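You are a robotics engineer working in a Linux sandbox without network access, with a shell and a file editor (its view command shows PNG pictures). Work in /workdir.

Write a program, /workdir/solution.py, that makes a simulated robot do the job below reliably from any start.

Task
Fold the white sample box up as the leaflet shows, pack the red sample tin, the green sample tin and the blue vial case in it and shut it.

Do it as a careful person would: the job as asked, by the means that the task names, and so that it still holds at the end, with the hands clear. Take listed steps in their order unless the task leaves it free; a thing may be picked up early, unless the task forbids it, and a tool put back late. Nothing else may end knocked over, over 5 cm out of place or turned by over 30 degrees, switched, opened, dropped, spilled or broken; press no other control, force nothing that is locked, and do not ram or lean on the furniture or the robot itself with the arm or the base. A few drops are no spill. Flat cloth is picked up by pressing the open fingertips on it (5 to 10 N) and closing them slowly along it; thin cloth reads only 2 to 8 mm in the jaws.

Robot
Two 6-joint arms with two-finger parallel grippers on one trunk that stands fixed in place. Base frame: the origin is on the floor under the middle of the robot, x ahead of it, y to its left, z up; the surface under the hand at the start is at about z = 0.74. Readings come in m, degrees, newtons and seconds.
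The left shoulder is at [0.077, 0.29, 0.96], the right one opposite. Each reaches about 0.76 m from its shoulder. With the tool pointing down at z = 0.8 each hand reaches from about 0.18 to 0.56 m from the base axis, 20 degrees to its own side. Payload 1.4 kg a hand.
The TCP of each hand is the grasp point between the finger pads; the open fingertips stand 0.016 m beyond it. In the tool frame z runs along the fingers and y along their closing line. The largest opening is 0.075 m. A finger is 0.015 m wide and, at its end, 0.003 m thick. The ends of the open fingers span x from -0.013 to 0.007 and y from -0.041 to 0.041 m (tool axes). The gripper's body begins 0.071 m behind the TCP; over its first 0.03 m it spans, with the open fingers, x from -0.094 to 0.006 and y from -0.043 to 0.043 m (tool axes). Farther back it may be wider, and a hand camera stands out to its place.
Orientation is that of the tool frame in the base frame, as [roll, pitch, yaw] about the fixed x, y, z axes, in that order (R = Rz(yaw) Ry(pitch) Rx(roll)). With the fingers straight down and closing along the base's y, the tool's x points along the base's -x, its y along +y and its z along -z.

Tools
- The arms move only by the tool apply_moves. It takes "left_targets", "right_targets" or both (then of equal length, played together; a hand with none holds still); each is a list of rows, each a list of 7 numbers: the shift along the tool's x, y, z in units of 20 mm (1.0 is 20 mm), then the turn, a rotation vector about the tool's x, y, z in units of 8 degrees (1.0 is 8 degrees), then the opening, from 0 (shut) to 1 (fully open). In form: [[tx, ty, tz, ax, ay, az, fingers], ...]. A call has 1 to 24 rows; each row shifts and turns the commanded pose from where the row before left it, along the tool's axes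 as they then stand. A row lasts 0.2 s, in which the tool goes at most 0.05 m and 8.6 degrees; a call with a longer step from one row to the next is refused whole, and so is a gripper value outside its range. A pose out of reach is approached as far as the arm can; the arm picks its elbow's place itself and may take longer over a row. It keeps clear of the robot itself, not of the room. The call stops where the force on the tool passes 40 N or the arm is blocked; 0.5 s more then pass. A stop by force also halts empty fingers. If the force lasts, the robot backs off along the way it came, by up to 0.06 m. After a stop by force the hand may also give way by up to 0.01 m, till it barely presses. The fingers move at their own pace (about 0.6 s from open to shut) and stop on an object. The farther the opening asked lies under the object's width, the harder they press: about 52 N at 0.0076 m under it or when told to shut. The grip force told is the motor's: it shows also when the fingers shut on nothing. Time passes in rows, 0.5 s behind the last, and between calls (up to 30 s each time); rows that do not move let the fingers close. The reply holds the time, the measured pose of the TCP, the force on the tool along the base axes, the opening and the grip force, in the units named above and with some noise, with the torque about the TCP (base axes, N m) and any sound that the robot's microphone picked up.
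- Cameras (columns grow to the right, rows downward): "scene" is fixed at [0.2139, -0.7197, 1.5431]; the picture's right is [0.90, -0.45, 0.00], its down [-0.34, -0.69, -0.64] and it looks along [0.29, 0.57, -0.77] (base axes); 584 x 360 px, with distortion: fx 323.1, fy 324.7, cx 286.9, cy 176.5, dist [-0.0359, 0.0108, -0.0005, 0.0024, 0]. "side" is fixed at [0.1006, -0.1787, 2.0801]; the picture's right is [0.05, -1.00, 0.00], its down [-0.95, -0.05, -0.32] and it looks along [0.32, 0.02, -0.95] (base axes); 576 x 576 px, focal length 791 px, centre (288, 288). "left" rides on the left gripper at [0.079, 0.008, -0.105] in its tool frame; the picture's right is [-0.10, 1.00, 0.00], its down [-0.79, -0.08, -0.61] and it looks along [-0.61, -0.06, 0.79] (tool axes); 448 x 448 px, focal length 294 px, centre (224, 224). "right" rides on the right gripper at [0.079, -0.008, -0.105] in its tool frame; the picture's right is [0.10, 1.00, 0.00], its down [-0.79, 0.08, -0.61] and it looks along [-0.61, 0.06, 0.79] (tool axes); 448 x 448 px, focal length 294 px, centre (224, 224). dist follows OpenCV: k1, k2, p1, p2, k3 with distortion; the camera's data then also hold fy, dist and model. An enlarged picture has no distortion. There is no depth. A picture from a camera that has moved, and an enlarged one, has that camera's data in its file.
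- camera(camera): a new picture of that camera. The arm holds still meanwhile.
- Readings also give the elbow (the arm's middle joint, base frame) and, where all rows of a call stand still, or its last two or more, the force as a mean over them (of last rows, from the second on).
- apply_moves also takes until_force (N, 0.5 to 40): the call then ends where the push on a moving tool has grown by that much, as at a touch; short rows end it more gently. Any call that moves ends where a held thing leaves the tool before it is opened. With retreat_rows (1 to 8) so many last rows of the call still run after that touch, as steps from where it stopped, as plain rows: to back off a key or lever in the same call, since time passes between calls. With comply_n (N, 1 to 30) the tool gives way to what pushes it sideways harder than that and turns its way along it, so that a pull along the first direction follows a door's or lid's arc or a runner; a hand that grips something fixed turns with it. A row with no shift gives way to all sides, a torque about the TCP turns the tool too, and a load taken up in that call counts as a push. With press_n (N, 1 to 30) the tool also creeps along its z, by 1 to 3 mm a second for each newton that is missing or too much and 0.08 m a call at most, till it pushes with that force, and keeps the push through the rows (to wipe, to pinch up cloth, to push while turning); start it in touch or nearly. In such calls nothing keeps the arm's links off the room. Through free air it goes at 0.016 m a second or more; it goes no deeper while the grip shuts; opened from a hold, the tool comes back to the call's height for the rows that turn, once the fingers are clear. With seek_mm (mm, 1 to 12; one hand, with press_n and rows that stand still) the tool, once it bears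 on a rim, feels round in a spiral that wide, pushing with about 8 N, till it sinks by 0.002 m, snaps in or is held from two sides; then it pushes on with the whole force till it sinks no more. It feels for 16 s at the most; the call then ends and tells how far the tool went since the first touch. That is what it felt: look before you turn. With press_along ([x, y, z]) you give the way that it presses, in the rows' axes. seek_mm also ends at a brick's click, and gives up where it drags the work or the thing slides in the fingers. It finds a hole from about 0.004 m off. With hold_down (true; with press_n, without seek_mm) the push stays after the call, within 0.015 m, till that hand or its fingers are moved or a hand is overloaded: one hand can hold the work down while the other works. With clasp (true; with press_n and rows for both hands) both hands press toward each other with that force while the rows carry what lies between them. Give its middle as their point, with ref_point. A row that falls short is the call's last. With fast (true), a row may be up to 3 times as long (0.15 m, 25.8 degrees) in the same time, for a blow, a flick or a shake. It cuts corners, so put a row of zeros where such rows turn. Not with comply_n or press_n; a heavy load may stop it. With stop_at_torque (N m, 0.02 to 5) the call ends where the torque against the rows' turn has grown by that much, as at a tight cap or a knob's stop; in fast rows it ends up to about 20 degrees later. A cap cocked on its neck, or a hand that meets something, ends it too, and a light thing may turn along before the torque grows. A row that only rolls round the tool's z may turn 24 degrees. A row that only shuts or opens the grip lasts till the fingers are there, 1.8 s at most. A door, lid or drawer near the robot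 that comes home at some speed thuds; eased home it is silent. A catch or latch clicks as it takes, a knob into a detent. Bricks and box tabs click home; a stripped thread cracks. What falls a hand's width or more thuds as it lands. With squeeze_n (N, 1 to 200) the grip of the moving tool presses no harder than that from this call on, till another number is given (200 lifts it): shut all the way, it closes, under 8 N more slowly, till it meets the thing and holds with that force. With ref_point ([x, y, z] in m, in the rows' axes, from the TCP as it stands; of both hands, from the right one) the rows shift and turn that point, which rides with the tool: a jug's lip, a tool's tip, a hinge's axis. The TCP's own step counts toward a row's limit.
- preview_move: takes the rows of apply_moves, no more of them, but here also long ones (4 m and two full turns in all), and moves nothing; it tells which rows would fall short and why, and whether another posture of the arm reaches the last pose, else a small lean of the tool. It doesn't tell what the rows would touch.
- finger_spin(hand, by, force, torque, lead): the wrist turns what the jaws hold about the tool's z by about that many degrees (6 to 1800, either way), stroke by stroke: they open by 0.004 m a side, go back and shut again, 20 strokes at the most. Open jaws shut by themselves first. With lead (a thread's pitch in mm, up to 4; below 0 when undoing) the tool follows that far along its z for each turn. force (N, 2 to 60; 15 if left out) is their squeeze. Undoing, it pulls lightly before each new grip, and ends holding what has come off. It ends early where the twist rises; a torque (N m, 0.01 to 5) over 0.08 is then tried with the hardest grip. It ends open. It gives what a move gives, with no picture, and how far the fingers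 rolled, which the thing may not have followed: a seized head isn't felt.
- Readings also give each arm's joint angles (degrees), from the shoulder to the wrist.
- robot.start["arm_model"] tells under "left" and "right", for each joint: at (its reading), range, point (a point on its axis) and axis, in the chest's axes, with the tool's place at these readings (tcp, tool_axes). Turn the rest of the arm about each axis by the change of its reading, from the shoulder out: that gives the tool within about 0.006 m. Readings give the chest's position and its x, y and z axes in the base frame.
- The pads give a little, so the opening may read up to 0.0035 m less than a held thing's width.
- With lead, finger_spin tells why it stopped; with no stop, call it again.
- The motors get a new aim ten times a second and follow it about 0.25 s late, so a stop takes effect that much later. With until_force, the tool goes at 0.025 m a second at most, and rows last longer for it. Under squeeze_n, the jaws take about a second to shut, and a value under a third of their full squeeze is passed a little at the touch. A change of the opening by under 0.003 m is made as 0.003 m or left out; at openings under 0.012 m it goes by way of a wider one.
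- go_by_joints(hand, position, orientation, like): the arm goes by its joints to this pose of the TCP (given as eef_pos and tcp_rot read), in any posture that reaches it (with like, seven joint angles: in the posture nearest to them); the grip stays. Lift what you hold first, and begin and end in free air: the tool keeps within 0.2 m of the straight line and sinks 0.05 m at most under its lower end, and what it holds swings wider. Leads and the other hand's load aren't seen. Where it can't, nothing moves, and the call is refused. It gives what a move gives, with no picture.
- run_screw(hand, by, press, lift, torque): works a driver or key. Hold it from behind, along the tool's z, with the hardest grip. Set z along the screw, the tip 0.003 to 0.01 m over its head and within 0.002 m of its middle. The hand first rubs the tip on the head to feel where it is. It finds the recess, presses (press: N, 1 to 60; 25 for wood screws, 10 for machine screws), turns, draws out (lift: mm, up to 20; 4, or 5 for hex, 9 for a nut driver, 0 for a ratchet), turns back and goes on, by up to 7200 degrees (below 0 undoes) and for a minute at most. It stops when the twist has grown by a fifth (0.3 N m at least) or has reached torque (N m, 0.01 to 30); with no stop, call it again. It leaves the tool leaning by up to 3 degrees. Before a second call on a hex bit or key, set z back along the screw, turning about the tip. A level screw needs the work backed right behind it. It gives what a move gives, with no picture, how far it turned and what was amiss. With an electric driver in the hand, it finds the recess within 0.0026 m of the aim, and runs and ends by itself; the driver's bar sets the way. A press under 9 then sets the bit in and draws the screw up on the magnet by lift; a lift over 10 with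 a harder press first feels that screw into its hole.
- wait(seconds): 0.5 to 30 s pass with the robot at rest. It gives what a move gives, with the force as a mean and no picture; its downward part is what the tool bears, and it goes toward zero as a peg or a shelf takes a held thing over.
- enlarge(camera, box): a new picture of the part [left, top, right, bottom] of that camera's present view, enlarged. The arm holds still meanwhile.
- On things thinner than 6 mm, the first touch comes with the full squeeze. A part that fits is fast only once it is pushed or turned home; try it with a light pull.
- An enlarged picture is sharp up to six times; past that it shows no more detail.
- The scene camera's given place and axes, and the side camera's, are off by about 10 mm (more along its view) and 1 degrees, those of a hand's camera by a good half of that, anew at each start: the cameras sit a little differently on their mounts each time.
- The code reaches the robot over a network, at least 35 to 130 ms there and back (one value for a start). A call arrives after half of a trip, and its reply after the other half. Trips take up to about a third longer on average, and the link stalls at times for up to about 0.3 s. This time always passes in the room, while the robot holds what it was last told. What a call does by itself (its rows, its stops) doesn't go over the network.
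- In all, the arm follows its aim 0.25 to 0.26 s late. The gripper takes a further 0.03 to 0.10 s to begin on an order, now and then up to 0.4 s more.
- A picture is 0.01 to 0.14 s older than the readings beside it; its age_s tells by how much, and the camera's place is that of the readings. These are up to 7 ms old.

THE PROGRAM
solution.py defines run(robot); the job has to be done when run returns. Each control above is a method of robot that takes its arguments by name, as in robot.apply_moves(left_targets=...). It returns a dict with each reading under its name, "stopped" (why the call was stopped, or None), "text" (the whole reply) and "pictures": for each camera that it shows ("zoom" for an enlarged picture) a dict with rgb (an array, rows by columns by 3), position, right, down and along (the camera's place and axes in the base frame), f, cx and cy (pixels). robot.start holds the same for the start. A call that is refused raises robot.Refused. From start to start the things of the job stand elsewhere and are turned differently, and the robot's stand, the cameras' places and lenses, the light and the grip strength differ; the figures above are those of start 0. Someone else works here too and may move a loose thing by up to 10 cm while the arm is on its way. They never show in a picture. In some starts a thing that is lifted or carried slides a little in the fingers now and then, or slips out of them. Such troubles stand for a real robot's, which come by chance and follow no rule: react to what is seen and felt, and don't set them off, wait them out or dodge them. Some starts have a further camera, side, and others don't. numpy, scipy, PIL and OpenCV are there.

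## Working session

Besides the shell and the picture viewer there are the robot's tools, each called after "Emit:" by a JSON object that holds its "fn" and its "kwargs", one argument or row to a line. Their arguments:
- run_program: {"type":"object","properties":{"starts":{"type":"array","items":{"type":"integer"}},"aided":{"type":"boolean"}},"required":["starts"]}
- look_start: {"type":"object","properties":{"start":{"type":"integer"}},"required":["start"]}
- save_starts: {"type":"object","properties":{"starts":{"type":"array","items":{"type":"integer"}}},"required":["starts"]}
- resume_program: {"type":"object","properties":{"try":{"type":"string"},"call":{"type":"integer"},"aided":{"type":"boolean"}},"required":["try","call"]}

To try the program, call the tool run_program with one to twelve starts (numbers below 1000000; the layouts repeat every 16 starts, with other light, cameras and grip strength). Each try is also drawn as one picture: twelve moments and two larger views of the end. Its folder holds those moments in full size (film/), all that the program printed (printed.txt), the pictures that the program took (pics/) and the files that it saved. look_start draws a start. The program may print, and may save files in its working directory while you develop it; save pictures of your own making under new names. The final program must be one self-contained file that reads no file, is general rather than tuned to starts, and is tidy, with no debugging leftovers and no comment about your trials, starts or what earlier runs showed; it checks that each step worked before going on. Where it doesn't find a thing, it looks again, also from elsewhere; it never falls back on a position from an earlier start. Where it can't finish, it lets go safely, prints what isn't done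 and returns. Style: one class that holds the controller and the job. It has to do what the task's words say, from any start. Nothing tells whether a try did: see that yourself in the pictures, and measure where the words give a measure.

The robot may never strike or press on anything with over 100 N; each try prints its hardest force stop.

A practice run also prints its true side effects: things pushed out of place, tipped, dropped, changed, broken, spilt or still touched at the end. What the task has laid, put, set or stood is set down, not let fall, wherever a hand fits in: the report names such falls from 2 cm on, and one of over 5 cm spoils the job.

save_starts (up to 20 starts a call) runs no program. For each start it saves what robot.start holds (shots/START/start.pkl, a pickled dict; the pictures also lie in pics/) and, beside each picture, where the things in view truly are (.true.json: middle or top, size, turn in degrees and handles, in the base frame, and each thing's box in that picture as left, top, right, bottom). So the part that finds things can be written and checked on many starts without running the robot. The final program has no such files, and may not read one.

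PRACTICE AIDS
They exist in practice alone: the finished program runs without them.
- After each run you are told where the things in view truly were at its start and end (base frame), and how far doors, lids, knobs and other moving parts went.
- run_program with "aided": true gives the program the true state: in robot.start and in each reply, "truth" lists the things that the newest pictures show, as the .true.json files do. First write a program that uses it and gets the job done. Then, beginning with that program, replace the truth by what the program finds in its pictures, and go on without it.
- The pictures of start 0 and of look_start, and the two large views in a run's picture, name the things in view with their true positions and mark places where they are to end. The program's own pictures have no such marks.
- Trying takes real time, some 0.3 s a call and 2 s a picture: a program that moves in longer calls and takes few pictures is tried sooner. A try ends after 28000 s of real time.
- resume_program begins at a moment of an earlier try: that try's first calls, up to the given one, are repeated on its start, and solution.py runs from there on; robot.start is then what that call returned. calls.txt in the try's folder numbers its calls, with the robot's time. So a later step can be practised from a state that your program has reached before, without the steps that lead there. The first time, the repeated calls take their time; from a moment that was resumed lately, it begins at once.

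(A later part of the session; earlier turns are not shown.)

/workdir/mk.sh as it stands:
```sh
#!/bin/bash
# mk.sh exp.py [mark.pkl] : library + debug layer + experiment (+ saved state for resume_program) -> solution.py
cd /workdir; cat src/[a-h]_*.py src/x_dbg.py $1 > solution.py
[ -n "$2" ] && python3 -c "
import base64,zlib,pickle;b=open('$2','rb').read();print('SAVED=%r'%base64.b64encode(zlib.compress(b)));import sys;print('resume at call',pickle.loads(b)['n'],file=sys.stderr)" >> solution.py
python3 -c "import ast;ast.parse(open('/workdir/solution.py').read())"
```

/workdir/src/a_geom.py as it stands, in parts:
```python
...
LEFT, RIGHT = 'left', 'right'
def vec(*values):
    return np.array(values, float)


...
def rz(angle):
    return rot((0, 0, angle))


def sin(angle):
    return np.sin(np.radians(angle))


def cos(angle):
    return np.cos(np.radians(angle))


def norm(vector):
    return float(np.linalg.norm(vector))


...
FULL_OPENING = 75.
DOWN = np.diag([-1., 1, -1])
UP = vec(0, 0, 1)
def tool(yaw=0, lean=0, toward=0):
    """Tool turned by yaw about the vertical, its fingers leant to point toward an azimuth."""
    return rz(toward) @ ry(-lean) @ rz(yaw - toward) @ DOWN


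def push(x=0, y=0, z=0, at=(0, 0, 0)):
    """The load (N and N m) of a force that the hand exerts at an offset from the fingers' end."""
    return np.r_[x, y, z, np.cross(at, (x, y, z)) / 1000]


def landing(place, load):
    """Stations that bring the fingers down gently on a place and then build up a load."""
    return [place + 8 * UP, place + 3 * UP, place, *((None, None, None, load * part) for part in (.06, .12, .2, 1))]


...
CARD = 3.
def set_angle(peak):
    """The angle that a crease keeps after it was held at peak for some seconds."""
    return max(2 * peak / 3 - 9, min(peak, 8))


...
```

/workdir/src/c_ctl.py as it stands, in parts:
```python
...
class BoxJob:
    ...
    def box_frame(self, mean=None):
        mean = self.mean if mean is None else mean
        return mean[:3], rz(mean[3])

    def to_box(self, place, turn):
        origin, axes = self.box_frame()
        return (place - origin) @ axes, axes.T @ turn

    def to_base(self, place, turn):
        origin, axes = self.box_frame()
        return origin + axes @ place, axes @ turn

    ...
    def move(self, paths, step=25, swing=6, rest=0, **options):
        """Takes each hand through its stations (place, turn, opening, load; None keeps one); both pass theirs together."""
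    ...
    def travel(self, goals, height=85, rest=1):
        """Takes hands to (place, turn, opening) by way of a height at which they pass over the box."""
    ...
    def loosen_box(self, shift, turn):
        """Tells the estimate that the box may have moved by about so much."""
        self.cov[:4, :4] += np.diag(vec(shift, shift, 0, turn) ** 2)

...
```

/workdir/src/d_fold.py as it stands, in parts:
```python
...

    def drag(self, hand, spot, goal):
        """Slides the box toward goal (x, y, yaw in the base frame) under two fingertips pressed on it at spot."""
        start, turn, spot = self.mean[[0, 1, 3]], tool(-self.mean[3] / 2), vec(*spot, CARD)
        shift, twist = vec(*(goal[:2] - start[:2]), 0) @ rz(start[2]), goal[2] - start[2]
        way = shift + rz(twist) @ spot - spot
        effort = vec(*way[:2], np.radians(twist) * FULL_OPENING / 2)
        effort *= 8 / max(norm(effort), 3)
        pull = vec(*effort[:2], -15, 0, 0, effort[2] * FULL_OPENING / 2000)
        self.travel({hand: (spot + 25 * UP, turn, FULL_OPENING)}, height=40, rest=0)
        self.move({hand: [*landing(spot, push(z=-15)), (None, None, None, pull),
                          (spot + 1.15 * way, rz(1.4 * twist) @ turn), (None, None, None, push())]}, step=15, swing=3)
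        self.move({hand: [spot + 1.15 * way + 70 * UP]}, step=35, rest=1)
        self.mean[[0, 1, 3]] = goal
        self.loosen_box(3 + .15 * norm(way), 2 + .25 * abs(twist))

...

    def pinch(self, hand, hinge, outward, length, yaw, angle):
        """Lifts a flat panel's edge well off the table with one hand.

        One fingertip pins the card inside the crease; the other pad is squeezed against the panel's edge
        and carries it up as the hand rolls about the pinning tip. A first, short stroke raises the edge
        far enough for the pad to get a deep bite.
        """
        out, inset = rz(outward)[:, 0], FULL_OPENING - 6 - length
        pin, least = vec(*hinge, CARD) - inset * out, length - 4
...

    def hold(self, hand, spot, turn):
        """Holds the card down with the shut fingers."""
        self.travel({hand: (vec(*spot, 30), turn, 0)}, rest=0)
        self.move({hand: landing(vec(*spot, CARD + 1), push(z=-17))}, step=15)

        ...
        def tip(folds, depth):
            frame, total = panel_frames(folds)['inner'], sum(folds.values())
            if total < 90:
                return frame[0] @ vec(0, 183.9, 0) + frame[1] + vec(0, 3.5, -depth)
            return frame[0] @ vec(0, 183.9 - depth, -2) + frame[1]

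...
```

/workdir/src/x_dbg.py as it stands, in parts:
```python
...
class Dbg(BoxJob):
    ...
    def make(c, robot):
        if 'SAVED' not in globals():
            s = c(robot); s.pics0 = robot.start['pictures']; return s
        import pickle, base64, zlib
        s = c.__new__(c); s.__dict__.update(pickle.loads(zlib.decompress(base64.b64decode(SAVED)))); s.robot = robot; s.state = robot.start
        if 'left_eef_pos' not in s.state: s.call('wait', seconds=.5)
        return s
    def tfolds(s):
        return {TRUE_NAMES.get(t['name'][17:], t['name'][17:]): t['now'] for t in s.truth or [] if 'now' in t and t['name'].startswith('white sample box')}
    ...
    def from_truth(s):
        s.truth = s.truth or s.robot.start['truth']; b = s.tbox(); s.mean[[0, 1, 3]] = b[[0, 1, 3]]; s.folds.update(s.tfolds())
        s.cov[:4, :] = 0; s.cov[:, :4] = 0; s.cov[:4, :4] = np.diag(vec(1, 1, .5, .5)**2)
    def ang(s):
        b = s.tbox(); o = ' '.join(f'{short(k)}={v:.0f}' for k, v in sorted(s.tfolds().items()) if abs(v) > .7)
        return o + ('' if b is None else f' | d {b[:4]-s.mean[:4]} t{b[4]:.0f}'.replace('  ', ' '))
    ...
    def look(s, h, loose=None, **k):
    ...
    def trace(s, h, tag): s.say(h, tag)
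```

View /workdir/v/a.png

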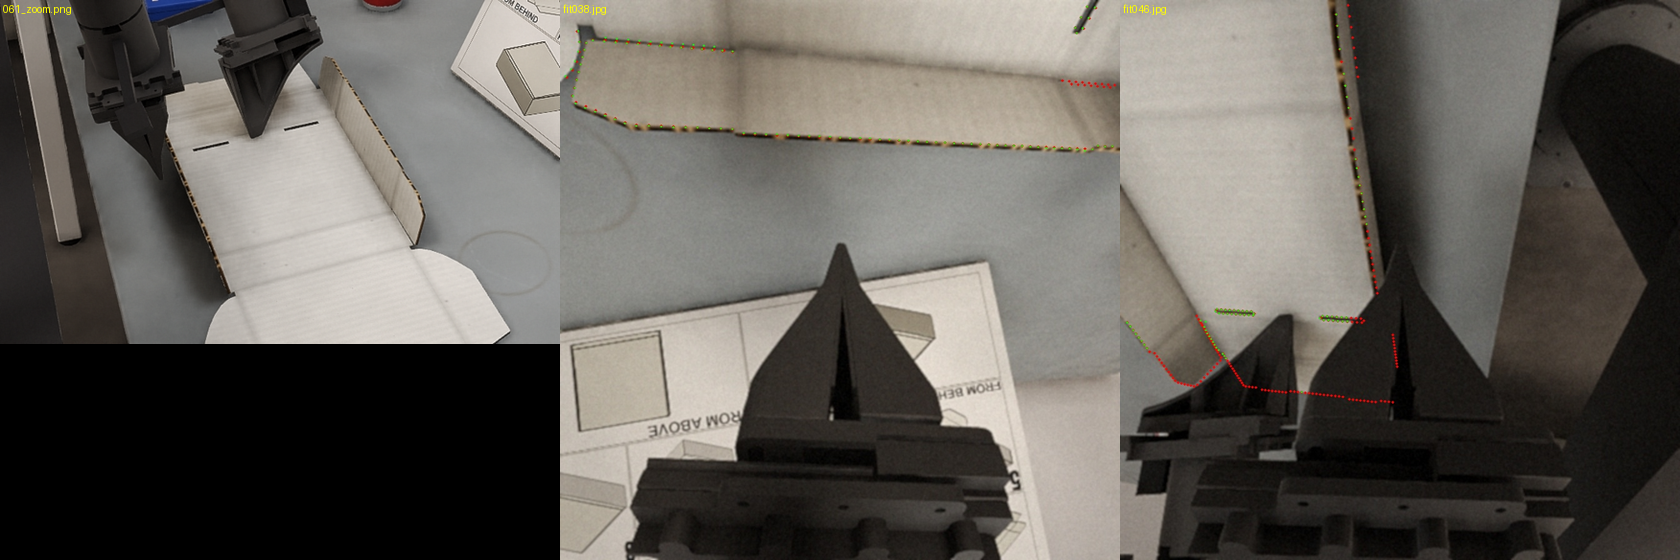

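```bash
cd /workdir && cat >> src/x_dbg.py <<'EOF'
    def to_standard(s, S=(395, -50, 0)):
        S = vec(*S); s.from_truth()
        s.travel({LEFT: (s.to_box(vec(330, 300, 900), DOWN)[0], tool(-s.mean[3]), 75), RIGHT: (vec(-20, -40, 80), tool(0), 75)}, rest=3); s.look(RIGHT)
        for it in range(5):
            d = S-s.mean[[0, 1, 3]]
            if norm(d[:2]) < 10 and abs(d[2]) < 4: break
            s.drag(RIGHT, (0, -30), S); s.look(RIGHT); print('   box', s.mean[:4], s.ang())
EOF
cat > exp/q2.py <<'EOF'


def run(robot):
    s = Dbg.make(robot); R = hand = RIGHT; s.to_standard()
    Dbg.look = lambda s, h: BoxJob.look(s, h)
    outward, length, yaw, Y = 0, 49.3, 90, -50
    out, inset = rz(outward)[:, 0], 69-length; pin = vec(86.5, Y, CARD)-inset*out
    def station(lean, width, opening, force, share=1.):
        half = (out*cos(lean)+UP*sin(lean))*width/2
        return pin+half, tool(yaw, lean, outward), opening, push(z=-force, at=-half*share)
    for N, share, sq, l0, sep in ((19, .3, 10, -2.3, 0), (19, .3, 10, -2.3, 1), (19, .3, 14, -2.3, 1), (19, 0, 14, -3, 1), (19, .6, 10, -2.3, 1), (14, .2, 10, -3, 1), (19, .3, 25, -2.3, 1)):
        s.travel({R: (vec(104, Y, 70), tool(90), 75)}, height=60, rest=2); s.look(R)
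        down = station(l0, 75, 75, N, share)
        s.move({hand: [(down[0]+25*UP, *down[1:3]), *landing(down[0], down[3])]}, step=15)
        def pr(tag):
            p, T = s.tip(R); w = s.state['right_width']*1000; y = T[:, 1]*np.sign(T[0, 1])
            return f"{tag} w{w:.1f} in{(p-y*w/2)[0]:.0f} out{(p+y*w/2)[0]:.0f} lean{np.degrees(np.arcsin(y[2])):.1f} F{vec(*s.state['right_wrist_force'])[[0, 2]].round()} a{s.tfolds()['far side']:.0f} |"
        o = f'N{N} sh{share} sq{sq} l{l0} ' + pr('dn')
        path = [station(l0, w, 45, N, share) for w in (74, 72, 70, 69)]
        if sep: s.move({R: path}, rest=2, squeeze_n=sq); path = []; o += pr('bite')
        s.move({R: path+[station(l, w, 45, N) for l, w in ((2, 69), (6, 68.7), (10, 68), (14, 67))]}, swing=8, rest=1, squeeze_n=sq); o += pr('roll')
        s.move({R: [station(14, 72, 75, 10), station(14, 75, 75, 10), station(5, 75, 75, 0), (vec(104, Y, 40), tool(90))]}, swing=8, squeeze_n=200)
        s.loosen_box(4, 1); print(o, s.tfolds()['far side'])
        s.move({R: [vec(88, Y, 30), *landing(vec(88, Y, 3), push(z=-8)), (vec(88, Y, 40), None, None, push())]})
EOF
./mk.sh exp/q2.py
```

```text
(no output)
```

Emit:
{"fn": "run_program", "kwargs": {
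  "starts": [15,14],
  "aided": true
}}

```text
start 15: the program ran to its end; ended at 112 s after 56 calls; force stops 0; side effects: none; picture: runs/025_start15/film.png
truly, at the start (base frame, m): white sample box middle [0.353, -0.045, 0.741], turned -172.0 degrees; red sample tin middle [0.588, 0.24, 0.75], turned 145.0 degrees; white sample box inside top [0.353, -0.047, 0.743], turned -172.0 degrees; green sample tin middle [0.267, 0.242, 0.75], turned -108.0 degrees; blue vial case middle [0.358, 0.295, 0.75], turned -3.0 degrees; white sample box right side middle [0.243, -0.061, 0.741], turned to 0.0 degrees (shut 90.0, open 0.0); white sample box right front ear middle [0.228, 0.045, 0.741], turned to -0.0 degrees (shut 90.0, open 0.0); white sample box front wall middle [0.338, 0.06, 0.741], turned to -0.0 degrees (shut 90.0, open 0.0); white sample box wall top middle [0.334, 0.088, 0.741], turned to -0.0 degrees (shut 90.0, open 0.0); white sample box inner wall middle [0.33, 0.115, 0.741], turned to 0.0 degrees (shut 90.0, open 0.0); white sample box right back ear middle [0.258, -0.166, 0.741], turned to 0.0 degrees (shut 90.0, open 0.0); white sample box back wall middle [0.368, -0.15, 0.741], turned to -0.0 degrees (shut 90.0, open 0.0); white sample box left side middle [0.463, -0.029, 0.741], turned to 0.0 degrees (shut 90.0, open 0.0); white sample box left front ear middle [0.447, 0.077, 0.741], turned to -0.0 degrees (shut 90.0, open 0.0); white sample box left back ear middle [0.478, -0.134, 0.741], turned to 0.0 degrees (shut 90.0, open 0.0); white sample box right lid wing middle [0.283, -0.268, 0.741], turned to 0.0 degrees (shut 90.0, open 0.0)
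truly, at the end (base frame, m): white sample box middle [0.403, -0.042, 0.741], turned -170.0 degrees; red sample tin middle [0.588, 0.24, 0.75], turned 145.0 degrees; white sample box inside top [0.403, -0.043, 0.743], turned -170.0 degrees; green sample tin middle [0.267, 0.242, 0.75], turned -108.0 degrees; blue vial case middle [0.358, 0.295, 0.75], turned -3.0 degrees; white sample box left side middle [0.512, -0.023, 0.745], turned to 8.4 degrees (shut 90.0, open 0.0); white sample box left back ear middle [0.53, -0.127, 0.745], turned to 0.6 degrees (shut 90.0, open 0.0); white sample box back wall middle [0.421, -0.146, 0.742], turned to 0.0 degrees (shut 90.0, open 0.0); white sample box left lid wing middle [0.538, -0.232, 0.742], turned to 0.5 degrees (shut 90.0, open 0.0); white sample box left front ear middle [0.493, 0.083, 0.745], turned to 0.0 degrees (shut 90.0, open 0.0); white sample box lid middle [0.438, -0.246, 0.742], turned to -0.1 degrees (shut 90.0, open 0.0); white sample box front wall middle [0.385, 0.063, 0.742], turned to 0.5 degrees (shut 90.0, open 0.0); white sample box wall top middle [0.38, 0.09, 0.742], turned to -0.1 degrees (shut 90.0, open 0.0); white sample box right back ear middle [0.311, -0.165, 0.742], turned to 0.3 degrees (shut 90.0, open 0.0); white sample box right side middle [0.293, -0.061, 0.742], turned to 0.4 degrees (shut 90.0, open 0.0); white sample box inner wall middle [0.375, 0.118, 0.742], turned to -0.0 degrees (shut 90.0, open 0.0)
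truly, parts that move: white sample box right side turns from 90 (shut) to 0 (open) degrees: 0 at the start, 0 to 0.5 on the way, 0.4 at the end; white sample box right front ear turns from 90 (shut) to 0 (open) degrees: -0 at the start, -0 to -0 on the way, 0 at the end; white sample box front wall turns from 90 (shut) to 0 (open) degrees: -0 at the start, -0 to 0.6 on the way, 0.5 at the end; white sample box wall top turns from 90 (shut) to 0 (open) degrees: -0 at the start, -0.1 to -0 on the way, -0.1 at the end; white sample box inner wall turns from 90 (shut) to 0 (open) degrees: 0 at the start, 0 to 0 on the way, -0 at the end; white sample box right back ear turns from 90 (shut) to 0 (open) degrees: 0 at the start, 0 to 0.3 on the way, 0.3 at the end; white sample box back wall turns from 90 (shut) to 0 (open) degrees: -0 at the start, -0 to 0.3 on the way, 0 at the end; white sample box left side turns from 90 (shut) to 0 (open) degrees: 0 at the start, 0 to 31.3 on the way, 8.4 at the end
4 look r ok 160 / 169 dp [-1.8 -9.3 -2. ] dr [-1.2  2.8  0.2] 
8 look r ok 151 / 154 dp [-4.5 -2.2  0.8] dr [ 0.2 -0.1 -3.4] 
   box [398.1 -47.6 740.    3.4]  | d [ 1.9 2.6 -0.5 0.6] t0
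N19 sh0.3 sq10 l-2.3 dn w74.5 in66 out140 lean-2.4 F[ 1. 21.] a0 |roll w47.1 in73 out119 lean13.2 F[ 2. 15.] a4 | 4.3
N19 sh0.3 sq10 l-2.3 dn w74.5 in62 out136 lean-3.5 F[-0. 21.] a4 |bite w66.5 in68 out134 lean-2.4 F[ 3. 16.] a4 |roll w52.1 in71 out122 lean13.6 F[ 2. 15.] a5 | 4.7
N19 sh0.3 sq14 l-2.3 dn w74.9 in65 out140 lean-2.5 F[ 2. 22.] a4 |bite w69.2 in67 out136 lean-2.1 F[ 5. 16.] a4 |roll w66.9 in68 out133 lean14.0 F[ 5. 15.] a26 | 7.2
N19 sh0 sq14 l-3 dn w74.5 in65 out139 lean-3.4 F[-3. 21.] a6 |bite w64.2 in71 out135 lean-2.4 F[ 6. 16.] a7 |roll w54.0 in78 out130 lean15.0 F[ 4. 13.] a28 | 9.4
N19 sh0.6 sq10 l-2.3 dn w74.5 in65 out140 lean-2.6 F[-7. 21.] a7 |bite w68.4 in67 out135 lean-2.2 F[ 6. 17.] a8 |roll w63.1 in69 out131 lean14.1 F[ 3. 16.] a31 | 9.8
N14 sh0.2 sq10 l-3 dn w74.9 in65 out140 lean-3.1 F[ 2. 17.] a8 |bite w65.0 in70 out135 lean-2.5 F[-0. 10.] a9 |roll w46.4 in79 out124 lean14.7 F[2. 9.] a12 | 11.7
N19 sh0.3 sq25 l-2.3 dn w74.5 in63 out137 lean-3.0 F[ 0. 21.] a8 |bite w47.5 in81 out129 lean-1.1 F[-2. 14.] a13 |roll w46.4 in82 out127 lean14.9 F[ 4. 14.] a30 | 10.1

start 14: the program ran to its end; ended at 127 s after 62 calls; force stops 0; side effects: none; picture: runs/025_start14/film.png
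truly, at the start (base frame, m): white sample box middle [0.449, -0.041, 0.741], turned 159.0 degrees; red sample tin middle [0.385, 0.234, 0.75], turned 1.0 degrees; white sample box inside top [0.448, -0.042, 0.743], turned 159.0 degrees; green sample tin middle [0.458, 0.22, 0.75], turned 84.0 degrees; blue vial case middle [0.55, 0.235, 0.75], turned -29.0 degrees; white sample box right back ear middle [0.307, -0.1, 0.741], turned to 0.0 degrees (shut 90.0, open 0.0); white sample box right side middle [0.345, -0.001, 0.741], turned to 0.0 degrees (shut 90.0, open 0.0); white sample box right lid wing middle [0.279, -0.201, 0.741], turned to 0.0 degrees (shut 90.0, open 0.0); white sample box back wall middle [0.411, -0.14, 0.741], turned to -0.0 degrees (shut 90.0, open 0.0); white sample box right front ear middle [0.383, 0.099, 0.741], turned to -0.0 degrees (shut 90.0, open 0.0); white sample box lid middle [0.374, -0.234, 0.741], turned to 0.0 degrees (shut 90.0, open 0.0); white sample box front wall middle [0.487, 0.059, 0.741], turned to -0.0 degrees (shut 90.0, open 0.0); white sample box wall top middle [0.497, 0.085, 0.741], turned to -0.0 degrees (shut 90.0, open 0.0); white sample box inner wall middle [0.506, 0.11, 0.741], turned to 0.0 degrees (shut 90.0, open 0.0); white sample box left back ear middle [0.514, -0.179, 0.741], turned to 0.0 degrees (shut 90.0, open 0.0); white sample box left side middle [0.552, -0.08, 0.741], turned to 0.0 degrees (shut 90.0, open 0.0)
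truly, at the end (base frame, m): white sample box middle [0.415, -0.039, 0.741], turned 166.0 degrees; red sample tin middle [0.385, 0.234, 0.75], turned 1.0 degrees; white sample box inside top [0.414, -0.041, 0.743], turned 166.0 degrees; green sample tin middle [0.458, 0.22, 0.75], turned 84.0 degrees; blue vial case middle [0.55, 0.235, 0.75], turned -29.0 degrees; white sample box left side middle [0.522, -0.067, 0.745], turned to 7.8 degrees (shut 90.0, open 0.0); white sample box left back ear middle [0.496, -0.169, 0.745], turned to 0.2 degrees (shut 90.0, open 0.0); white sample box back wall middle [0.388, -0.142, 0.742], turned to 0.0 degrees (shut 90.0, open 0.0); white sample box left front ear middle [0.549, 0.037, 0.745], turned to 0.0 degrees (shut 90.0, open 0.0); white sample box left lid wing middle [0.46, -0.268, 0.742], turned to 0.4 degrees (shut 90.0, open 0.0); white sample box front wall middle [0.441, 0.063, 0.742], turned to 0.5 degrees (shut 90.0, open 0.0); white sample box lid middle [0.363, -0.24, 0.742], turned to -0.0 degrees (shut 90.0, open 0.0); white sample box wall top middle [0.448, 0.09, 0.742], turned to -0.1 degrees (shut 90.0, open 0.0); white sample box right side middle [0.307, -0.012, 0.742], turned to 0.4 degrees (shut 90.0, open 0.0); white sample box right back ear middle [0.281, -0.114, 0.742], turned to 0.3 degrees (shut 90.0, open 0.0); white sample box inner wall middle [0.455, 0.117, 0.742], turned to -0.0 degrees (shut 90.0, open 0.0)
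truly, parts that move: white sample box right back ear turns from 90 (shut) to 0 (open) degrees: 0 at the start, 0 to 0.3 on the way, 0.3 at the end; white sample box right side turns from 90 (shut) to 0 (open) degrees: 0 at the start, 0 to 0.4 on the way, 0.4 at the end; white sample box right lid wing turns from 90 (shut) to 0 (open) degrees: 0 at the start, 0 to 0 on the way, 0 at the end; white sample box back wall turns from 90 (shut) to 0 (open) degrees: -0 at the start, -0 to 0.4 on the way, 0 at the end; white sample box right front ear turns from 90 (shut) to 0 (open) degrees: -0 at the start, -0 to -0 on the way, 0 at the end; white sample box lid turns from 90 (shut) to 0 (open) degrees: 0 at the start, -0.4 to 0 on the way, -0 at the end; white sample box front wall turns from 90 (shut) to 0 (open) degrees: -0 at the start, -0 to 0.6 on the way, 0.5 at the end; white sample box wall top turns from 90 (shut) to 0 (open) degrees: -0 at the start, -0.1 to -0 on the way, -0.1 at the end
4 look r ok 164 / 165 dp [-1.9  1.6 -1.4] dr [ 1.4 -0.9 -0. ] 
9 look r ok 231 / 231 dp [ -4.9 -11.8   1.4] dr [ 0.2 -0.3 18. ] 
   box [413.  -41.6 740.  -17.9]  | d [ 2. -3.4 0.5 -0.1] t0
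14 look r BAD 24 / 140 dp [-0. -0. -0.] dr [-0.  0. -0.] 
   box [395. -50. 740.   0.]  | d [ 18.  4.  -0.5 -17. ] t0
N19 sh0.3 sq10 l-2.3 dn w74.9 in66 out141 lean-2.4 F[-2. 23.] a0 |roll w56.2 in69 out123 lean13.4 F[ 3. 17.] a2 | 2.0
N19 sh0.3 sq10 l-2.3 dn w74.6 in66 out141 lean-2.6 F[-3. 22.] a2 |bite w67.5 in68 out135 lean-2.6 F[ 6. 17.] a2 |roll w50.8 in69 out119 lean13.1 F[-1. 13.] a5 | 5.1
N19 sh0.3 sq14 l-2.3 dn w75.0 in66 out141 lean-2.4 F[ 1. 21.] a4 |bite w68.2 in68 out136 lean-2.6 F[ 5. 17.] a5 |roll w53.1 in74 out125 lean14.4 F[ 2. 16.] a7 | 6.6
N19 sh0 sq14 l-3 dn w74.2 in66 out140 lean-3.1 F[-5. 21.] a5 |bite w64.9 in71 out136 lean-2.8 F[ 6. 17.] a5 |roll w61.1 in72 out131 lean14.2 F[ 5. 17.] a22 | 8.0
N19 sh0.6 sq10 l-2.3 dn w74.1 in64 out138 lean-2.6 F[-5. 21.] a6 |bite w68.1 in67 out135 lean-2.2 F[ 0. 17.] a7 |roll w65.8 in65 out129 lean13.2 F[ 5. 17.] a30 | 9.1
N14 sh0.2 sq10 l-3 dn w74.4 in66 out140 lean-3.3 F[-7. 17.] a8 |bite w62.3 in73 out135 lean-2.7 F[ 7. 13.] a8 |roll w45.6 in78 out122 lean14.6 F[ 4. 10.] a11 | 11.0
N19 sh0.3 sq25 l-2.3 dn w74.5 in65 out139 lean-2.5 F[-5. 21.] a8 |bite w46.9 in83 out130 lean-0.9 F[ 3. 16.] a13 |roll w46.3 in81 out126 lean14.7 F[ 5. 15.] a29 | 9.7
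```

```bash
cd /workdir
cat > exp/q3.py <<'EOF'


def run(robot):
    s = Dbg.make(robot); R = hand = RIGHT; s.to_standard()
    Dbg.look = lambda s, h: BoxJob.look(s, h)
    for nm, hinge, outward, length, yaw, N, share, sq in (('far side', (86.5, -50), 0, 49.3, 90, 19, .4, 10), ('far wing', (82.3, -220), 0, 40.6, 90, 20, .4, 10), ('flap', (0, -283.2), -90, 40.1, 0, 20, .4, 6)):
        out, inset = rz(outward)[:, 0], 69-length; H = vec(*hinge, CARD); pin = H-inset*out; l0 = -2.3
        def station(lean, width, opening, force, share=1.):
            half = (out*cos(lean)+UP*sin(lean))*width/2
            return pin+half, tool(yaw, lean, outward), opening, push(z=-force, at=-half*share)
        down = station(l0, 75, 75, N, share)
        s.travel({R: (down[0]+68*UP, tool(yaw), 75)}, height=60, rest=2); s.look(R)
        s.move({hand: [(down[0]+25*UP, *down[1:3]), *landing(down[0], down[3])]}, step=15)
        def pr(tag):
            p, T = s.tip(R); w = s.state['right_width']*1000; y = T[:, 1]*np.sign(T[:, 1]@out); p = p-H; F = vec(*s.state['right_wrist_force'])@s.box_frame()[1]
            print(f"{nm} {tag} w{w:.1f} g{s.state['right_grip_force']:.0f} in{(p-y*w/2)@out:.1f},{(p-y*w/2)[2]:.1f} out{(p+y*w/2)@out:.1f},{(p+y*w/2)[2]:.1f} lean{np.degrees(np.arcsin(y[2])):.1f} F{F@out:.0f},{F[2]:.0f} a{s.tfolds()[nm]:.1f}")
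        pr('dn')
        s.move({R: [station(l0, w, length-12, N, share) for w in (74, 72, 70, 69)]}, rest=2, squeeze_n=sq); pr('bite')
        for l in (-1, 1, 3, 5, 8, 11, 15, 20, 26):
            s.move({R: [station(l, inset*cos(l)+length, length-12, N, 1)]}); pr(f'l{l}')
        s.move({R: [station(26, 72, 75, 10), station(26, 75, 75, 10), station(5, 75, 75, 0), (down[0]+40*UP, tool(yaw))]}, swing=8, squeeze_n=200)
        s.loosen_box(4, 1); print(s.ang())
EOF
./mk.sh exp/q3.py
```

```text
(no output)
```

Emit:
{"fn": "run_program", "kwargs": {
  "starts": [15],
  "aided": true
}}

```text
start 15: the program ran to its end; ended at 72 s after 50 calls; force stops 0; side effects: none; picture: runs/026_start15/film.png
truly, at the start (base frame, m): white sample box middle [0.353, -0.045, 0.741], turned -172.0 degrees; red sample tin middle [0.588, 0.24, 0.75], turned 145.0 degrees; white sample box inside top [0.353, -0.047, 0.743], turned -172.0 degrees; green sample tin middle [0.267, 0.242, 0.75], turned -108.0 degrees; blue vial case middle [0.358, 0.295, 0.75], turned -3.0 degrees; white sample box right side middle [0.243, -0.061, 0.741], turned to 0.0 degrees (shut 90.0, open 0.0); white sample box right front ear middle [0.228, 0.045, 0.741], turned to -0.0 degrees (shut 90.0, open 0.0); white sample box front wall middle [0.338, 0.06, 0.741], turned to -0.0 degrees (shut 90.0, open 0.0); white sample box wall top middle [0.334, 0.088, 0.741], turned to -0.0 degrees (shut 90.0, open 0.0); white sample box inner wall middle [0.33, 0.115, 0.741], turned to 0.0 degrees (shut 90.0, open 0.0); white sample box right back ear middle [0.258, -0.166, 0.741], turned to 0.0 degrees (shut 90.0, open 0.0); white sample box back wall middle [0.368, -0.15,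 0.741], turned to -0.0 degrees (shut 90.0, open 0.0); white sample box left side middle [0.463, -0.029, 0.741], turned to 0.0 degrees (shut 90.0, open 0.0); white sample box left front ear middle [0.447, 0.077, 0.741], turned to -0.0 degrees (shut 90.0, open 0.0); white sample box left back ear middle [0.478, -0.134, 0.741], turned to 0.0 degrees (shut 90.0, open 0.0); white sample box right lid wing middle [0.283, -0.268, 0.741], turned to 0.0 degrees (shut 90.0, open 0.0)
truly, at the end (base frame, m): white sample box middle [0.394, -0.048, 0.742], turned -176.0 degrees; red sample tin middle [0.588, 0.24, 0.75], turned 145.0 degrees; white sample box inside top [0.394, -0.049, 0.743], turned -176.0 degrees; green sample tin middle [0.267, 0.242, 0.75], turned -108.0 degrees; blue vial case middle [0.358, 0.295, 0.75], turned -3.0 degrees; white sample box lid flap middle [0.413, -0.351, 0.742], turned to 0.2 degrees (shut 90.0, open 0.0); white sample box lid middle [0.407, -0.254, 0.741], turned to 0.1 degrees (shut 90.0, open 0.0); white sample box left lid wing middle [0.507, -0.251, 0.746], turned to 14.4 degrees (shut 90.0, open 0.0); white sample box right lid wing middle [0.307, -0.264, 0.742], turned to 0.3 degrees (shut 90.0, open 0.0); white sample box back wall middle [0.401, -0.154, 0.742], turned to -0.1 degrees (shut 90.0, open 0.0); white sample box left back ear middle [0.511, -0.146, 0.743], turned to 0.2 degrees (shut 90.0, open 0.0); white sample box right back ear middle [0.29, -0.16, 0.742], turned to 0.2 degrees (shut 90.0, open 0.0); white sample box inner wall middle [0.384, 0.114, 0.742], turned to 0.0 degrees (shut 90.0, open 0.0); white sample box wall top middle [0.385, 0.086, 0.741], turned to -0.0 degrees (shut 90.0, open 0.0); white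 sample box front wall middle [0.387, 0.059, 0.741], turned to 0.0 degrees (shut 90.0, open 0.0); white sample box right front ear middle [0.276, 0.053, 0.742], turned to 0.1 degrees (shut 90.0, open 0.0)
truly, parts that move: white sample box right side turns from 90 (shut) to 0 (open) degrees: 0 at the start, 0 to 0.3 on the way, 0.3 at the end; white sample box right front ear turns from 90 (shut) to 0 (open) degrees: -0 at the start, -0 to 0.1 on the way, 0.1 at the end; white sample box front wall turns from 90 (shut) to 0 (open) degrees: -0 at the start, -0 to 0.2 on the way, 0 at the end; white sample box wall top turns from 90 (shut) to 0 (open) degrees: -0 at the start, -0 to -0 on the way, -0 at the end; white sample box inner wall turns from 90 (shut) to 0 (open) degrees: 0 at the start, 0 to 0 on the way, 0 at the end; white sample box right back ear turns from 90 (shut) to 0 (open) degrees: 0 at the start, 0 to 0.2 on the way, 0.2 at the end; white sample box back wall turns from 90 (shut) to 0 (open) degrees: -0 at the start, -0.2 to 0.1 on the way, -0.1 at the end; white sample box left side turns from 90 (shut) to 0 (open) degrees: 0 at the start, 0 to 19.5 on the way, 3.3 at the end
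4 look r ok 158 / 167 dp [-1.8 -9.4 -2.1] dr [-1.2  2.8  0.2] 
8 look r ok 152 / 154 dp [-1.1 -3.3  0.7] dr [ 0.2 -0.1 -4. ] 
   box [394.5 -46.8 740.    3.9]  | d [ 1.5 2.8 -0.5 0.1] t0
far side dn w74.9 g0 in-21.3,-5.8 out53.5,-9.0 lean-2.4 F-5,21 a0.2
far side bite w68.4 g12 in-19.0,-6.1 out49.3,-8.6 lean-2.1 F6,16 a0.9
far side l-1 w68.4 g12 in-19.1,-5.8 out49.3,-6.9 lean-0.9 F4,16 a2.7
far side l1 w68.0 g11 in-18.7,-5.8 out49.3,-4.6 lean1.0 F4,15 a5.4
far side l3 w68.0 g11 in-18.5,-5.7 out49.4,-2.1 lean3.0 F4,16 a8.2
far side l5 w68.0 g9 in-18.8,-5.6 out49.0,0.3 lean5.0 F4,15 a11.0
far side l8 w67.6 g8 in-18.8,-5.4 out48.2,3.8 lean7.8 F4,16 a15.1
far side l11 w67.3 g6 in-18.8,-5.4 out47.3,7.3 lean10.8 F4,16 a19.5
far side l15 w54.7 g0 in-16.0,-5.3 out37.0,8.3 lean14.5 F0,17 a3.3
far side l20 w36.5 g0 in-14.4,-5.0 out20.3,6.6 lean18.5 F1,13 a3.3
far side l26 w36.5 g0 in-15.7,-4.7 out17.7,9.9 lean23.6 F2,12 a3.3
fs=3 | d [ 5.  3.2 -0.5 0.3] t0
far wing dn w74.9 g0 in-31.6,-7.0 out43.3,-10.5 lean-2.7 F-2,20 a0.1
far wing bite w69.9 g12 in-29.1,-7.3 out40.7,-10.2 lean-2.3 F5,17 a1.3
far wing l-1 w69.9 g12 in-29.0,-7.2 out40.9,-8.1 lean-0.7 F5,16 a3.9
far wing l1 w69.9 g10 in-29.0,-7.1 out40.9,-5.8 lean1.1 F4,16 a7.2
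far wing l3 w69.5 g9 in-28.8,-6.8 out40.6,-3.0 lean3.2 F3,16 a10.9
far wing l5 w69.5 g8 in-28.9,-6.7 out40.3,-0.5 lean5.2 F4,15 a14.3
far wing l8 w66.5 g9 in-26.4,-6.7 out39.4,3.3 lean8.7 F5,16 a20.2
far wing l11 w65.7 g7 in-26.9,-6.5 out37.5,6.4 lean11.4 F3,15 a25.2
far wing l15 w64.2 g7 in-26.7,-6.4 out35.1,10.7 lean15.4 F4,15 a32.1
far wing l20 w27.7 g0 in-21.6,-6.2 out4.7,2.6 lean18.4 F2,8 a14.4
far wing l26 w27.7 g0 in-23.7,-5.8 out1.7,5.3 lean23.5 F4,7 a14.4
fs=3 fw=14 | d [-0.7 7.1 0.5 0.1] t0
flap dn w74.5 g0 in-26.5,-5.8 out48.0,-8.5 lean-2.1 F-2,21 a0.4
flap bite w69.2 g5 in-25.6,-6.2 out43.6,-8.8 lean-2.1 F1,17 a0.4
flap l-1 w66.1 g5 in-24.8,-6.1 out41.3,-7.0 lean-0.7 F1,15 a1.4
flap l1 w66.1 g5 in-24.9,-6.0 out41.2,-5.0 lean0.8 F1,14 a3.9
flap l3 w65.7 g4 in-24.5,-6.0 out41.1,-2.6 lean3.0 F2,15 a7.3
flap l5 w63.5 g9 in-22.9,-5.8 out40.3,-0.0 lean5.3 F1,15 a10.5
flap l8 w61.6 g0 in-23.1,-5.7 out38.0,2.3 lean7.5 F2,15 a0.1
flap l11 w49.4 g0 in-21.9,-5.1 out26.8,3.4 lean9.9 F0,13 a0.1
flap l15 w33.8 g0 in-19.3,-4.9 out13.6,2.7 lean13.0 F-1,12 a0.1
flap l20 w27.4 g0 in-18.3,-5.1 out7.9,2.9 lean17.1 F-1,16 a0.1
flap l26 w27.4 g0 in-20.2,-5.0 out5.0,5.7 lean23.0 F-0,16 a0.1
fw=14 | d [3. 2.8 0.5 0.8] t0
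```

```bash
cd /workdir
python3 - <<'EOF'
p='src/d_fold.py'; s=open(p).read()
a=s.index('    def pinch'); b=s.index('    def hold')
s=s[:a]+'''    def pinch(self, hand, hinge, outward, length, yaw, roll=36):
        """Lifts a flat panel's edge well off the table with one hand.

        One fingertip pins the card inside the crease; the other pad is squeezed against the panel's edge
        and carries it up as the hand rolls about the pinning tip. The jaws go on closing meanwhile, so
        that the pinning tip creeps toward the crease and the pad never loses its pressure.
        """
        out, hinge = rz(outward)[:, 0], vec(*hinge, CARD)

        def station(inset, lean, width, opening, force, share=1.):
            half = (out * cos(lean) + UP * sin(lean)) * width / 2
            return hinge - inset * out + half, tool(yaw, lean, outward), opening, push(z=-force, at=-half * share)

        inset = FULL_OPENING - 6 - length
        down = station(inset, -2.3, FULL_OPENING, FULL_OPENING, 20, .4)
        self.move({hand: [(down[0] + 25 * UP, *down[1:3]), *landing(down[0], down[3])]}, step=15)
        self.move({hand: [station(inset, -2.3, width, length, 20, .4) for width in (74, 72, 70, 69)]}, rest=1, squeeze_n=11)
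        bite = width = self.state[hand + '_width'] * 1000
        self.trace(hand, 'bite')
        path, lean, fold = [], -2.3, 0
        if bite > length + 10:
            for lean in np.linspace(0, roll, 13):
                width = bite - 3.05 * np.searchsorted((0, 11, 20, 26, 32), lean, 'right')
                reach = np.sqrt(length ** 2 - (width * sin(lean)) ** 2)
                inset, fold = max(width * cos(lean) - reach, 2), np.degrees(np.arcsin(width * sin(lean) / length))
                path.append(station(inset, lean, width, width, 20))
            self.move({hand: path}, rest=3, squeeze_n=200)
            self.trace(hand, 'rolled')
        self.move({hand: [station(inset, lean, width + 8, FULL_OPENING, 10), station(inset, lean, FULL_OPENING, FULL_OPENING, 10),
                          station(inset, lean / 3, FULL_OPENING, FULL_OPENING, 0), (down[0] + 70 * UP, tool(yaw))]},
                  step=35, swing=8, rest=1, squeeze_n=200)
        self.loosen_box(4, 1)
        return set_angle(fold)

'''+s[b:]
s=s.replace("def drag(self, hand, spot, goal):","def drag(self, hand, spot, yaw, goal):").replace("tool(-self.mean[3] / 2)","tool(yaw)")
s=s.replace('''        effort = vec(*way[:2], np.radians(twist) * FULL_OPENING / 2)
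        effort *= 8 / max(norm(effort), 3)
        pull = vec(*effort[:2], -15, 0, 0, effort[2] * FULL_OPENING / 2000)
''','''        pull = push(*(way[:2] / max(norm(way), 3) * 8), -15)
''').replace("1.4 * twist","1.15 * twist")
open(p,'w').write(s)
p='src/x_dbg.py'; s=open(p).read()
a=s.index('    def to_standard')
s=s[:a]+'''    def to_standard(s, S=(395, -50, 0)):
        S = vec(*S); s.from_truth()
        s.travel({LEFT: (s.to_box(vec(330, 300, 900), DOWN)[0], tool(-s.mean[3]), 75), RIGHT: (vec(-20, -40, 80), tool(-s.mean[3]), 75)}, rest=3); s.look(RIGHT)
        for it in range(6):
            now = s.mean[[0, 1, 3]]; d = S-now
            if norm(d[:2]) < 10 and abs(d[2]) < 4: break
            flap = s.to_base(vec(0, -303, 0), DOWN)[0]
            if abs(d[2]) >= 4 and norm(flap[:2]-(77, -290)) < 480:
                s.drag(RIGHT, (0, -303), 90, now+d*min(1, 25/abs(d[2]))*(min(1, 40/norm(d[:2])), min(1, 100/norm(d[:2])), 1))
            else: s.drag(RIGHT, (0, -30), -now[2], now+d*min(1, 130/norm(d[:2]))*(1, 1, 0))
            s.travel({RIGHT: (vec(-20, -100, 110), tool(30), 75)}, rest=1); s.look(RIGHT); print('   box', s.mean[:4], s.ang())
'''
open(p,'w').write(s)
EOF
cat > exp/q4.py <<'EOF'


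def run(robot):
    s = Dbg.make(robot); R = RIGHT; L = LEFT; s.to_standard()
    Dbg.look = lambda s, h, l=None: BoxJob.look(s, h, l)
    Dbg.trace = lambda s, h, tag: print('  ', tag, f"w{s.state[h+'_width']*1000:.1f} g{s.state[h+'_grip_force']:.0f} a{s.tfolds()[nm]:.0f}", end='')
    for h, nm, hinge, outward, length, yaw in ((R, 'far side', (86.5, -50), 0, 49.3, 90), (R, 'near side', (-86.5, -30), 180, 49.3, 90), (R, 'near wing', (-82.3, -220), 180, 40.6, 90),
                                            (R, 'far wing', (82.3, -220), 0, 40.6, 90), (R, 'flap', (0, -283.2), -90, 40.1, 0), (L, 'inner', (-5, 137.5), 90, 46.4, 0)):
        out = rz(outward)[:, 0]
        s.travel({h: (vec(*hinge, 70)+out*(length-31), tool(yaw), 75)}, height=70, rest=2); s.look(h)
        try: s.folds[nm] = s.pinch(h, hinge, outward, length, yaw, 36 if h == R else 32)
        except Mishap as e: print(nm, e); return
        s.look(h, {nm: 8}); print('  ', nm, round(s.folds[nm]), s.ang())
EOF
./mk.sh exp/q4.py
```

```text
(no output)
```

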